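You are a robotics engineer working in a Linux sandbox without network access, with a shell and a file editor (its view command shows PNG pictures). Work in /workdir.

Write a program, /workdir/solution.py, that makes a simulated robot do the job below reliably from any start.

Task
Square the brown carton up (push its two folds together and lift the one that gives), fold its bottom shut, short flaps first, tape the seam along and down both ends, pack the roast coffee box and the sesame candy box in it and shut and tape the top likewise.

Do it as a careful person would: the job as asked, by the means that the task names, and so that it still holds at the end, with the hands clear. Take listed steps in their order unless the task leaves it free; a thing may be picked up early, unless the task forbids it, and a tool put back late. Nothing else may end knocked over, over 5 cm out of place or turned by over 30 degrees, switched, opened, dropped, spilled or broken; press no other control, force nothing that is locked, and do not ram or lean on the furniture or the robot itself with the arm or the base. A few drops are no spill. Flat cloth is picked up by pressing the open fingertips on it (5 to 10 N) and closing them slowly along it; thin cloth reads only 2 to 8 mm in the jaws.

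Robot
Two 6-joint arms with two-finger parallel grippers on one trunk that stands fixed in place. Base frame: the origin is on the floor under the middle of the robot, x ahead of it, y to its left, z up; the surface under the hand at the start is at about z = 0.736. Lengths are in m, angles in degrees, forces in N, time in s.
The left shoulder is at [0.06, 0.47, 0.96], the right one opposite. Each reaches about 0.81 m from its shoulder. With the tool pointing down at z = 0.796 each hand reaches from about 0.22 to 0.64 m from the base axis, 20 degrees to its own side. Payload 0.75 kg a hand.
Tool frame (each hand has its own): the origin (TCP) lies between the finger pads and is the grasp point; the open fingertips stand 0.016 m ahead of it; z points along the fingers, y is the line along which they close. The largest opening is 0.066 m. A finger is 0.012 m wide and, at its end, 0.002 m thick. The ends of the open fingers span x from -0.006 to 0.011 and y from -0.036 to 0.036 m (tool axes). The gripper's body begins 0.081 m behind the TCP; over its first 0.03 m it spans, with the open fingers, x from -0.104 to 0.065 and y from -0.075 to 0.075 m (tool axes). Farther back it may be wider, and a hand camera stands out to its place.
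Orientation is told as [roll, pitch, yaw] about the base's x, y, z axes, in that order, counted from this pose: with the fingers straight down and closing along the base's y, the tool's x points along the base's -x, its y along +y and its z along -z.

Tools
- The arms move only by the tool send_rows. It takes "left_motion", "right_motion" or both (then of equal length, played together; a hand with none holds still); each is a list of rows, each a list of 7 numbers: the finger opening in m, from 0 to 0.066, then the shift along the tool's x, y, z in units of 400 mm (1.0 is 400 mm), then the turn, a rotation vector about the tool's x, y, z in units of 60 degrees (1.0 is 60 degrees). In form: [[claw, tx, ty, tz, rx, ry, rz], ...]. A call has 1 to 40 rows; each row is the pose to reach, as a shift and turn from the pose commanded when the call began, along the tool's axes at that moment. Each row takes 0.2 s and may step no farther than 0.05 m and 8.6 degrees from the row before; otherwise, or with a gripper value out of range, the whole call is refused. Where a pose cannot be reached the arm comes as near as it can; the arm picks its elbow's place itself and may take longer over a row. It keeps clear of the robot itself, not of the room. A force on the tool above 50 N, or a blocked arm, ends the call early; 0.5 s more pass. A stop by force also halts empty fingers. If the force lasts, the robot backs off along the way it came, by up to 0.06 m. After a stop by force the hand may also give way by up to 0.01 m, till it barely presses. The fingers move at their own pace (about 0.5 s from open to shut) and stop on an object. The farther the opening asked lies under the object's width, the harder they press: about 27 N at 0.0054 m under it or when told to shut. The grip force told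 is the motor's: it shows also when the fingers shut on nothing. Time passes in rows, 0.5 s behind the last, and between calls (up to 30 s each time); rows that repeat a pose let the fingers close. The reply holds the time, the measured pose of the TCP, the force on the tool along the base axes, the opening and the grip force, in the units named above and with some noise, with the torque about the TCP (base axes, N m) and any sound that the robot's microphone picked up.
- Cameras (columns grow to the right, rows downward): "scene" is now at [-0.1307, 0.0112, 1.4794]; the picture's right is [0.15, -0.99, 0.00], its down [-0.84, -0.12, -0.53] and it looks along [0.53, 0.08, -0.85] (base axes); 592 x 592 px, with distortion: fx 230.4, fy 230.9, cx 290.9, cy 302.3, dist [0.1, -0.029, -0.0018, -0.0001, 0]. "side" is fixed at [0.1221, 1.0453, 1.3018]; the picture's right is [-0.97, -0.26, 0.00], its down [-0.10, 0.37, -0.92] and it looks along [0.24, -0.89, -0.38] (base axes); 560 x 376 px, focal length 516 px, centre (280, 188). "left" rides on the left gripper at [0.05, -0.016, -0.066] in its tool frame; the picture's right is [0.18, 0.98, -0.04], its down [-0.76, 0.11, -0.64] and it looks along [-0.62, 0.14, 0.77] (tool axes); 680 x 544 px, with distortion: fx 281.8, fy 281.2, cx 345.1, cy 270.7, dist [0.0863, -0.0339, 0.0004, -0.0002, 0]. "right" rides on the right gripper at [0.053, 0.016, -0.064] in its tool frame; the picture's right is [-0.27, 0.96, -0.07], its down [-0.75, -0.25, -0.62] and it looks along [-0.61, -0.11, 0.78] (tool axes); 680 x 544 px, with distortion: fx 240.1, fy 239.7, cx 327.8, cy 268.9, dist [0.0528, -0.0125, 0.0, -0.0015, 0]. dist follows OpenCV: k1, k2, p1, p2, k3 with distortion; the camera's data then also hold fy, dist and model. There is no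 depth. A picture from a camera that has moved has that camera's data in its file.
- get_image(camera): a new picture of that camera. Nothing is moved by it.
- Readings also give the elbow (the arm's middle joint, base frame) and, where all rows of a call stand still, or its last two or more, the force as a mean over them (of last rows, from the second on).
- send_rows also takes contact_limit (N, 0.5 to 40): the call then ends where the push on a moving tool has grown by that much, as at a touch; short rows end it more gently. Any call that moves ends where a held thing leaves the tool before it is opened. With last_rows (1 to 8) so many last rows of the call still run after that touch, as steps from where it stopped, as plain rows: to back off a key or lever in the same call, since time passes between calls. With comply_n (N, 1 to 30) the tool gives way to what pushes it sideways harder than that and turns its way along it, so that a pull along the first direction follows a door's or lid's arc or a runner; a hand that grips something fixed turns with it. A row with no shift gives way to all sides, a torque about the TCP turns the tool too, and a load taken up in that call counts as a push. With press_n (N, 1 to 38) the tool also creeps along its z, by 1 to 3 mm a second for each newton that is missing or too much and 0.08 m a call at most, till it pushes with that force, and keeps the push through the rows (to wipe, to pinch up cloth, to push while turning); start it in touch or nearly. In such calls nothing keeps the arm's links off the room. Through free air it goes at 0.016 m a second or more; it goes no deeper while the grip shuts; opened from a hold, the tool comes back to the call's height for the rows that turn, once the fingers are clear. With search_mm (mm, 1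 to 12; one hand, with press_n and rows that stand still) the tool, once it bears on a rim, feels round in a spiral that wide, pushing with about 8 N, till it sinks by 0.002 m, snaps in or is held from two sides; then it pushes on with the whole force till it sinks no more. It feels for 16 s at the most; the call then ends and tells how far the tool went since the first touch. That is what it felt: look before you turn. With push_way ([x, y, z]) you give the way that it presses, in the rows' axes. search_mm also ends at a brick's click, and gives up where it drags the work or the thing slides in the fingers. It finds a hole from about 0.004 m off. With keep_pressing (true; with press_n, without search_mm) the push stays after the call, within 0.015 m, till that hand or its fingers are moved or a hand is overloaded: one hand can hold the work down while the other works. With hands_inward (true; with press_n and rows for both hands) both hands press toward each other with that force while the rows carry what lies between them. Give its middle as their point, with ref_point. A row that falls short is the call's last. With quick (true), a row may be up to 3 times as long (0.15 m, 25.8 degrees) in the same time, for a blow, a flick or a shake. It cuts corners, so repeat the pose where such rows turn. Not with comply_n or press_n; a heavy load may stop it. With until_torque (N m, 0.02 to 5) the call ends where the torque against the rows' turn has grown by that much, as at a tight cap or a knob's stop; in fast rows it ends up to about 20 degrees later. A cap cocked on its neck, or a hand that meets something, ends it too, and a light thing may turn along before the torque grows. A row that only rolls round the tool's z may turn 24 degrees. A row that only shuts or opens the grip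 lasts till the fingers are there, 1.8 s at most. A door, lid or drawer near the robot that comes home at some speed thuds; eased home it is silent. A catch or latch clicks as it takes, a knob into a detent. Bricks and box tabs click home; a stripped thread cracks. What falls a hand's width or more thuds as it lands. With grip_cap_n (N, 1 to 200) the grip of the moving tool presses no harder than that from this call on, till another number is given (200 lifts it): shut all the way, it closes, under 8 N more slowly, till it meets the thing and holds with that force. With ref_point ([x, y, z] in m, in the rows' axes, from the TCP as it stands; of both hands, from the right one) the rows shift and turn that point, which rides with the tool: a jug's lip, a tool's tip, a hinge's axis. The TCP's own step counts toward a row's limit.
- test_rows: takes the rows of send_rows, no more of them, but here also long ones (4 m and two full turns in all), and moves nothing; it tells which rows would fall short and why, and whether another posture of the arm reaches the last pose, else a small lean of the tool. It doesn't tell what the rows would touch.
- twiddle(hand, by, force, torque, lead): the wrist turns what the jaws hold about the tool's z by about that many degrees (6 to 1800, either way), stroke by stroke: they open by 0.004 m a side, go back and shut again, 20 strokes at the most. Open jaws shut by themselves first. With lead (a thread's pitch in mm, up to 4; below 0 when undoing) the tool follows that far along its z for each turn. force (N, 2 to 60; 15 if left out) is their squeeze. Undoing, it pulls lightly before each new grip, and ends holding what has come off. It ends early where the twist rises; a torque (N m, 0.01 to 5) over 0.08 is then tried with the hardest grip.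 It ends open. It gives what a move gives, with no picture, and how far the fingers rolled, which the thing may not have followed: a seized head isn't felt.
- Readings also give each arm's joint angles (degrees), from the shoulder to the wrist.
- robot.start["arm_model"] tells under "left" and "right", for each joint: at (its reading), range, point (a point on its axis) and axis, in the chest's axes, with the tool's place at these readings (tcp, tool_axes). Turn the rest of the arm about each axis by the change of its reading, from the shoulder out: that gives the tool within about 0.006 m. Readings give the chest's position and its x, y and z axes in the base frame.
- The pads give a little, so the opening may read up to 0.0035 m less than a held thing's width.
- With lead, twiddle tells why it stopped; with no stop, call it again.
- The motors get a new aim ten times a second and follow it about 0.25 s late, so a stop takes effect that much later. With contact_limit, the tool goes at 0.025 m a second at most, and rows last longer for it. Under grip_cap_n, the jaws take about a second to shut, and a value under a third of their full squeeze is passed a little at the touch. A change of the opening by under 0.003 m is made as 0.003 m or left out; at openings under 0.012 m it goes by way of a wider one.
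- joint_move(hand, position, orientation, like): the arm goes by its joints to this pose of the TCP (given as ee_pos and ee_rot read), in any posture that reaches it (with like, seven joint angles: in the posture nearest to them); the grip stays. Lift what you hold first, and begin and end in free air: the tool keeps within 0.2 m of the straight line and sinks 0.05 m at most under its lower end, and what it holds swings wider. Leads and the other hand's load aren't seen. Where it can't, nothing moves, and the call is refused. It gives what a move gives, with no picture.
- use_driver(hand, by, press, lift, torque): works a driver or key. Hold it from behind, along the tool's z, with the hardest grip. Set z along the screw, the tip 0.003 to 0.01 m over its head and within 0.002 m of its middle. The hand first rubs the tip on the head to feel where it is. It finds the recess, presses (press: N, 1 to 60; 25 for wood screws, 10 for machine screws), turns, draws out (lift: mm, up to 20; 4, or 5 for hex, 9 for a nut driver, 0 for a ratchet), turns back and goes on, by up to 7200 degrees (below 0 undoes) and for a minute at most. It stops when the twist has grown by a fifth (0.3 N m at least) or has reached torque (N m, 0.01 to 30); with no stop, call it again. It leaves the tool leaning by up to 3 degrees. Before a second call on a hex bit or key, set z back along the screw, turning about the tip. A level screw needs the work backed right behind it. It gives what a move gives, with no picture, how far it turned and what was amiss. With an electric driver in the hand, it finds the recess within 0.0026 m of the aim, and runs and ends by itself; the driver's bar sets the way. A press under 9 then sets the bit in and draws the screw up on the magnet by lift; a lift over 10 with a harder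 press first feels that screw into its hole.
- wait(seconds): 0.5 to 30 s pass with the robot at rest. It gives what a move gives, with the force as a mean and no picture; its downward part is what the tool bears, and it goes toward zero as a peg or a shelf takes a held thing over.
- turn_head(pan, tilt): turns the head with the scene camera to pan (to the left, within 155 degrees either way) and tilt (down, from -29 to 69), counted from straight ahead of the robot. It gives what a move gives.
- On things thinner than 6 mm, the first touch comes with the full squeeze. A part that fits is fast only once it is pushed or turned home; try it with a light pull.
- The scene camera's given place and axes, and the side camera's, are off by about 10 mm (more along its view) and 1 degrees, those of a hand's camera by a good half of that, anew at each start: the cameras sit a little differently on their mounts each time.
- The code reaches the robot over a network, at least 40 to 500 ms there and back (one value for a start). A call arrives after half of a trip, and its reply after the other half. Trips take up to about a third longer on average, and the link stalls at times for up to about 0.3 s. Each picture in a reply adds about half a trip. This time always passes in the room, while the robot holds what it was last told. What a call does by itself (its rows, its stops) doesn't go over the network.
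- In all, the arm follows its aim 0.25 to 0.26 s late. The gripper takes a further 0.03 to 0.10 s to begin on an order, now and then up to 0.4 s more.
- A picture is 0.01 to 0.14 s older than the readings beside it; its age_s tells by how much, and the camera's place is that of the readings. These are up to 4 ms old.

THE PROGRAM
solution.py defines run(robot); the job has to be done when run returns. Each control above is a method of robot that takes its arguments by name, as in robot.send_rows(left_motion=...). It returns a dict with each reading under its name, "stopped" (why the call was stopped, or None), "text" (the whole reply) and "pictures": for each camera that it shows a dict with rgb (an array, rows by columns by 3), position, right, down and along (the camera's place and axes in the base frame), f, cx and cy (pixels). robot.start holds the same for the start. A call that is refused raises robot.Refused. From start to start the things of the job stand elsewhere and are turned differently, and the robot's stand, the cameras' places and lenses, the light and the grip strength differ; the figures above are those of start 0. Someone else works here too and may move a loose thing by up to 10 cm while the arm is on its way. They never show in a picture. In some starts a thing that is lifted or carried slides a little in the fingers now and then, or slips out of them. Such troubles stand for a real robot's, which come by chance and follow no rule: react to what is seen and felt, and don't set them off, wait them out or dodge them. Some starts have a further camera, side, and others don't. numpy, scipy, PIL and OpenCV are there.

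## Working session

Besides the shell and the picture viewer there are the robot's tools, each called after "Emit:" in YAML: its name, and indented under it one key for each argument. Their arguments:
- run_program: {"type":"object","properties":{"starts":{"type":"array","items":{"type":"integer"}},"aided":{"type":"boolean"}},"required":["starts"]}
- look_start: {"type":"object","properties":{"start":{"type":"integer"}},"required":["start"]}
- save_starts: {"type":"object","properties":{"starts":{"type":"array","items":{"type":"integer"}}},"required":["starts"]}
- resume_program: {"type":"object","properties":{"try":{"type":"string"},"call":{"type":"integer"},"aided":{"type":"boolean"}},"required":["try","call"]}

Start 0 reads:
time_s: 0.0
left_ee_pos: [0.3506, 0.6872, 1.0255]
left_ee_rot: [-0.8, 1.3, 0.2]
left_ft_force: [0.8, -0.2, -1.1]
left_ft_torque: [-0.01, 0.04, -0.01]
left_finger_gap: 0.0659
left_gripper_force: 0.1
left_joint angles: [-36.7, 2.0, 0.0, 94.3, -0.1, 85.3, -36.5]
left_elbow: [0.1159, 0.5121, 1.2581]
right_ee_pos: [0.3467, -0.2328, 1.0512]
right_ee_rot: [-0.8, 1.0, -0.4]
right_ft_force: [0.4, 0.0, 0.5]
right_ft_torque: [0.01, 0.02, 0.01]
right_finger_gap: 0.0659
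right_gripper_force: 0.1
right_joint angles: [39.6, 3.3, 0.0, 87.8, 0.0, 90.3, 40.0]
right_elbow: [0.1191, -0.4211, 1.256]
chest position: [0.0001, 0.0, 0.9601]
chest axes: [[1.0, 0.0005, 0.0], [-0.0005, 1.0, 0.0], [0.0, 0.0, 1.0]]
head pan, tilt: [8.4, 57.8]
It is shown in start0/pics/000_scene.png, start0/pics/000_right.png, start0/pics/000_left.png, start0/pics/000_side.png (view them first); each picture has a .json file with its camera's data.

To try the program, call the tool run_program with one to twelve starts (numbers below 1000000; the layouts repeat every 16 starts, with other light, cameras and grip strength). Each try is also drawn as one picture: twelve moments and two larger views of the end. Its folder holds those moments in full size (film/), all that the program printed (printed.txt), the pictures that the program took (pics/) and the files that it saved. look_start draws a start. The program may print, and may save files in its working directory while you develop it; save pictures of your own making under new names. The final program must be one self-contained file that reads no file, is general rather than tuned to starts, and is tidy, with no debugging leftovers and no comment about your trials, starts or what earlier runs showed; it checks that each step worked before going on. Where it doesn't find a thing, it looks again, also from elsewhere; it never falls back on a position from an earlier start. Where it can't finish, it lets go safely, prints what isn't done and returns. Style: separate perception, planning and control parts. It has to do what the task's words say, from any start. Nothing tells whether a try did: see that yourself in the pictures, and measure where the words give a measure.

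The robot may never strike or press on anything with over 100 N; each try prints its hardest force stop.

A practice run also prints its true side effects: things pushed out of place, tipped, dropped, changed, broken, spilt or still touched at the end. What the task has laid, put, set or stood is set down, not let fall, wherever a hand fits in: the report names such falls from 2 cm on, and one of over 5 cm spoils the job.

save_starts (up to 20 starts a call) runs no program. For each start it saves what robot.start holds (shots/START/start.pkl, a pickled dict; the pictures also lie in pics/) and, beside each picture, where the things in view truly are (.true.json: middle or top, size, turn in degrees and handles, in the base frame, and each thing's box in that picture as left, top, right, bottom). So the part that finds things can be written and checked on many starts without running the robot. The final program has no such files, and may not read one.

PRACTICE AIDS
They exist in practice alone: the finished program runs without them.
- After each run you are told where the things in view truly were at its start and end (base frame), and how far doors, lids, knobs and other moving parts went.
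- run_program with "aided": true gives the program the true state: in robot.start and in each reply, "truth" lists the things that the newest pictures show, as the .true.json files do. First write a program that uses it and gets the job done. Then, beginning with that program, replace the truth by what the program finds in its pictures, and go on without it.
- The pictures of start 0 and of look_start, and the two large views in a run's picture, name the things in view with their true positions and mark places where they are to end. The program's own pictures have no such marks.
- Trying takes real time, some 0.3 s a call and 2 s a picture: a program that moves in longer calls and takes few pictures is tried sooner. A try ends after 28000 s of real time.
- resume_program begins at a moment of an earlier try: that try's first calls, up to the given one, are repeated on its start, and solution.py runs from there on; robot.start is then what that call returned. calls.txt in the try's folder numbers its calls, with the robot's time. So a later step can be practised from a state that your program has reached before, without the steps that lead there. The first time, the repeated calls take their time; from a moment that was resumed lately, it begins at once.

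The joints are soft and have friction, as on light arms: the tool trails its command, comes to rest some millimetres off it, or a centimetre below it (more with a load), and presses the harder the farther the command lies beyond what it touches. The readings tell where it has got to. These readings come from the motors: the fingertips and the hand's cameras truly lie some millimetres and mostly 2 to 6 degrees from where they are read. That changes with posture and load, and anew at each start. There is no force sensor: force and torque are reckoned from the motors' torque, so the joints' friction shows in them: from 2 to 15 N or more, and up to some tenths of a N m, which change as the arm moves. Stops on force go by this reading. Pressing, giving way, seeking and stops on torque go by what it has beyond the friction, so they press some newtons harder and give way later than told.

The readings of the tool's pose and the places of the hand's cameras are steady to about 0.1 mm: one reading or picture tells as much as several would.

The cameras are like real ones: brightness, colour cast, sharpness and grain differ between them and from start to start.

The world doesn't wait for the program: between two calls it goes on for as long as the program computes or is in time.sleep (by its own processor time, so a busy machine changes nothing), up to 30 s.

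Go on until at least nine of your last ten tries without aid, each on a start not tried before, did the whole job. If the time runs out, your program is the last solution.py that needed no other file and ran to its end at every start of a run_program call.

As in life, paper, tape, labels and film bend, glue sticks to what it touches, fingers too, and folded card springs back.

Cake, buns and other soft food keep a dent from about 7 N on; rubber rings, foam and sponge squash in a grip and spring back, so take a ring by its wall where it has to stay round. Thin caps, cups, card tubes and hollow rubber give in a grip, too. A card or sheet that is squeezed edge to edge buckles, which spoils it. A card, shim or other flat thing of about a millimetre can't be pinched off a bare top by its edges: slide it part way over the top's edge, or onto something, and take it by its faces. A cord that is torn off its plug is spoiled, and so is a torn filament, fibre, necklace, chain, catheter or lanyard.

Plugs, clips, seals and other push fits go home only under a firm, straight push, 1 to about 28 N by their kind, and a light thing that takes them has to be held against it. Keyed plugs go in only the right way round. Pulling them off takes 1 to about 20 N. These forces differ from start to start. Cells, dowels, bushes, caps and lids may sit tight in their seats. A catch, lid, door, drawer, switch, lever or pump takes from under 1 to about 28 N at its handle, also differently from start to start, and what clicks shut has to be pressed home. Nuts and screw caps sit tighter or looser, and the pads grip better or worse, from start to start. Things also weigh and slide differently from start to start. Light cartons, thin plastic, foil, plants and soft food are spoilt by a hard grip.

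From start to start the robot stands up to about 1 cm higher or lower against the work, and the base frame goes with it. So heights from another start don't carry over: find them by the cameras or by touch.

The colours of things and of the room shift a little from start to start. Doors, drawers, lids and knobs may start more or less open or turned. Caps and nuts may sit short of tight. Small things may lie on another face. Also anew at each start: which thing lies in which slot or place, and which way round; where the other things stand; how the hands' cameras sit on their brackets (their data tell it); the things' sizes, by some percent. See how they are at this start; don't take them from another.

```bash
cd /workdir; ls -laR . | head -60; nproc; free -g; python3 -c "import sys; print(sys.version)"; python3 -c "import cv2, numpy, scipy; print(cv2.__version__, numpy.__version__, scipy.__version__)"
```

```text
.:
total 16
drwxr-xr-x  4 agent agent 4096 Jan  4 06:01 .
drwxr-xr-x 22 root  root  4096 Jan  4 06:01 ..
drwxr-xr-x  2 agent agent 4096 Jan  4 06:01 pics
drwxr-xr-x  3 agent agent 4096 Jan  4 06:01 start0

./pics:
total 8
drwxr-xr-x 2 agent agent 4096 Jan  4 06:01 .
drwxr-xr-x 4 agent agent 4096 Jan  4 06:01 ..

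./start0:
total 12
drwxr-xr-x 3 agent agent 4096 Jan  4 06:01 .
drwxr-xr-x 4 agent agent 4096 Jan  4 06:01 ..
drwxr-xr-x 2 agent agent 4096 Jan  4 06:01 pics

./start0/pics:
total 1864
drwxr-xr-x 2 agent agent   4096 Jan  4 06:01 .
drwxr-xr-x 3 agent agent   4096 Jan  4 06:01 ..
-rw-r--r-- 1 agent agent    276 Jan  1  1970 000_left.json
-rw-r--r-- 1 agent agent 502138 Jan  1  1970 000_left.png
-rw-r--r-- 1 agent agent    273 Jan  1  1970 000_right.json
-rw-r--r-- 1 agent agent 558075 Jan  1  1970 000_right.png
-rw-r--r-- 1 agent agent    274 Jan  1  1970 000_scene.json
-rw-r--r-- 1 agent agent 513169 Jan  1  1970 000_scene.png
-rw-r--r-- 1 agent agent    199 Jan  1  1970 000_side.json
-rw-r--r-- 1 agent agent 300067 Jan  1  1970 000_side.png
2
               total        used        free      shared  buff/cache   available
Mem:               3           0           3           0           0           3
Swap:              0           0           0
3.13.15 (main, Aug  5 2026, 12:25:43) [GCC 15.3.0]
4.12.0 2.3.5 1.16.1
```

View /workdir/start0/pics/000_scene.png

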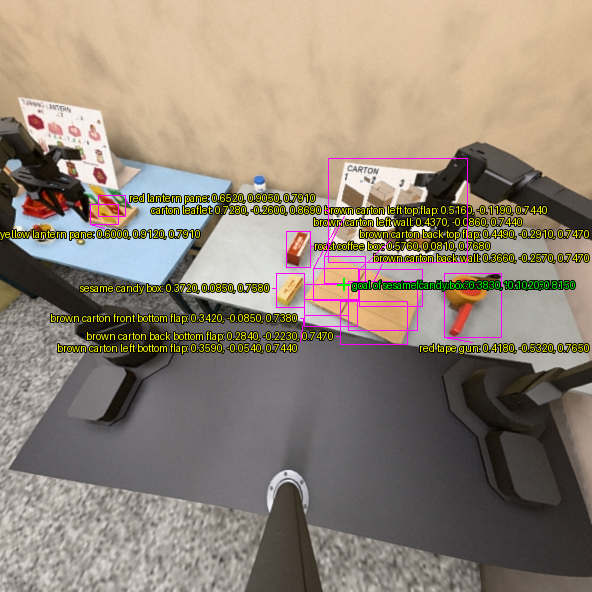

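View /workdir/start0/pics/000_side.png

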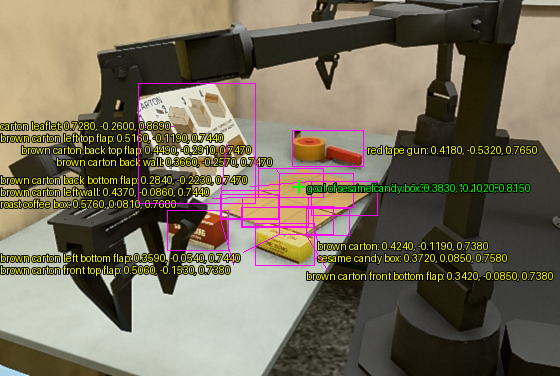

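View /workdir/start0/pics/000_left.png

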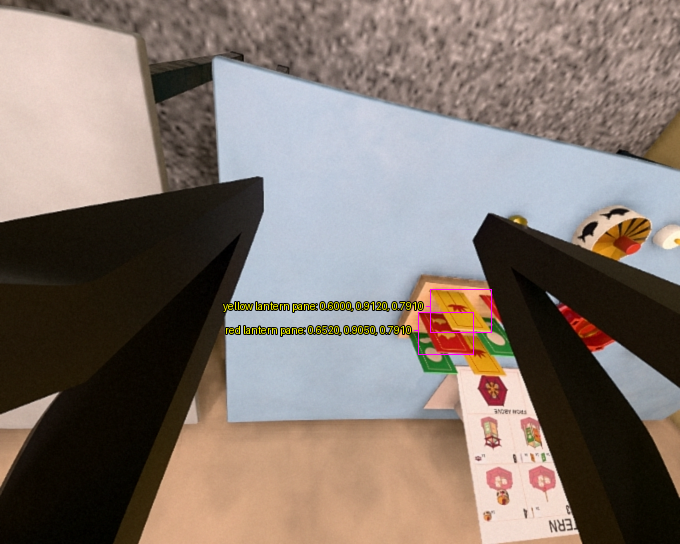

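View /workdir/start0/pics/000_right.png

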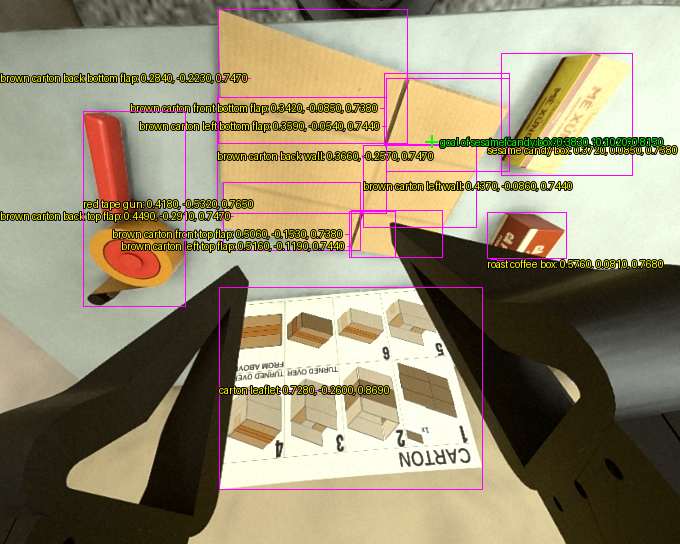

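Emit:
save_starts:
  starts: [0,1,2,3,4,5,6,7,8,9,10,11,12,13,14,15]

```text
shots/0: start.pkl, pics/000_scene.true.json, pics/000_right.true.json, pics/000_left.true.json, pics/000_side.true.json
shots/1: start.pkl, pics/000_scene.true.json, pics/000_right.true.json, pics/000_left.true.json, pics/000_side.true.json
shots/2: start.pkl, pics/000_scene.true.json, pics/000_right.true.json, pics/000_left.true.json, pics/000_side.true.json
shots/3: start.pkl, pics/000_scene.true.json, pics/000_right.true.json, pics/000_left.true.json, pics/000_side.true.json
shots/4: start.pkl, pics/000_scene.true.json, pics/000_right.true.json, pics/000_left.true.json, pics/000_side.true.json
shots/5: start.pkl, pics/000_scene.true.json, pics/000_right.true.json, pics/000_left.true.json, pics/000_side.true.json
shots/6: start.pkl, pics/000_scene.true.json, pics/000_right.true.json, pics/000_left.true.json, pics/000_side.true.json
shots/7: start.pkl, pics/000_scene.true.json, pics/000_right.true.json, pics/000_left.true.json, pics/000_side.true.json
shots/8: start.pkl, pics/000_scene.true.json, pics/000_right.true.json, pics/000_left.true.json, pics/000_side.true.json
shots/9: start.pkl, pics/000_scene.true.json, pics/000_right.true.json, pics/000_left.true.json, pics/000_side.true.json
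shots/10: start.pkl, pics/000_scene.true.json, pics/000_right.true.json, pics/000_left.true.json, pics/000_side.true.json
shots/11: start.pkl, pics/000_scene.true.json, pics/000_right.true.json, pics/000_left.true.json, pics/000_side.true.json
shots/12: start.pkl, pics/000_scene.true.json, pics/000_right.true.json, pics/000_left.true.json, pics/000_side.true.json
shots/13: start.pkl, pics/000_scene.true.json, pics/000_right.true.json, pics/000_left.true.json, pics/000_side.true.json
shots/14: start.pkl, pics/000_scene.true.json, pics/000_right.true.json, pics/000_left.true.json, pics/000_side.true.json
shots/15: start.pkl, pics/000_scene.true.json, pics/000_right.true.json, pics/000_left.true.json, pics/000_side.true.json
```

```bash
cd /workdir; cat start0/pics/*.json; echo; ls -R shots | head -40
```

```text
{"position": [0.3024, 0.6714, 1.0928], "right": [-0.1796, 0.9833, 0.0282], "down": [0.7763, 0.1241, 0.618], "along": [0.6042, 0.1328, -0.7857], "f": 281.8, "cx": 345.1, "cy": 270.7, "fy": 281.2, "dist": [0.0863, -0.0339, 0.0004, -0.0002, 0], "model": "radial", "age_s": 0.047}{"position": [0.2945, -0.2151, 1.115], "right": [0.2747, 0.9601, 0.0528], "down": [0.7546, -0.2493, 0.607], "along": [0.5959, -0.1269, -0.793], "f": 240.1, "cx": 327.8, "cy": 268.9, "fy": 239.7, "dist": [0.0528, -0.0125, 0.0, -0.0015, 0], "model": "radial", "age_s": 0.028}{"position": [-0.1307, 0.0112, 1.4794], "right": [0.1468, -0.9892, 0.0], "down": [-0.8371, -0.1242, -0.5327], "along": [0.527, 0.0782, -0.8463], "f": 230.4, "cx": 290.9, "cy": 302.3, "fy": 230.9, "dist": [0.1, -0.029, -0.0018, -0.0001, 0], "model": "radial", "age_s": 0.025}{"position": [0.1221, 1.0453, 1.3018], "right": [-0.9655, -0.2603, 0.0], "down": [-0.1001, 0.3713, -0.9231], "along": [0.2403, -0.8913, -0.3845], "f": 516.5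, "cx": 280.0, "cy": 188.0, "age_s": 0.045}
shots:
0
1
10
11
12
13
14
15
2
3
4
5
6
7
8
9

shots/0:
pics
start.pkl

shots/0/pics:
000_left.json
000_left.png
000_left.true.json
000_right.json
000_right.png
000_right.true.json
000_scene.json
000_scene.png
000_scene.true.json
000_side.json
000_side.png
000_side.true.json

shots/1:
pics
start.pkl
```

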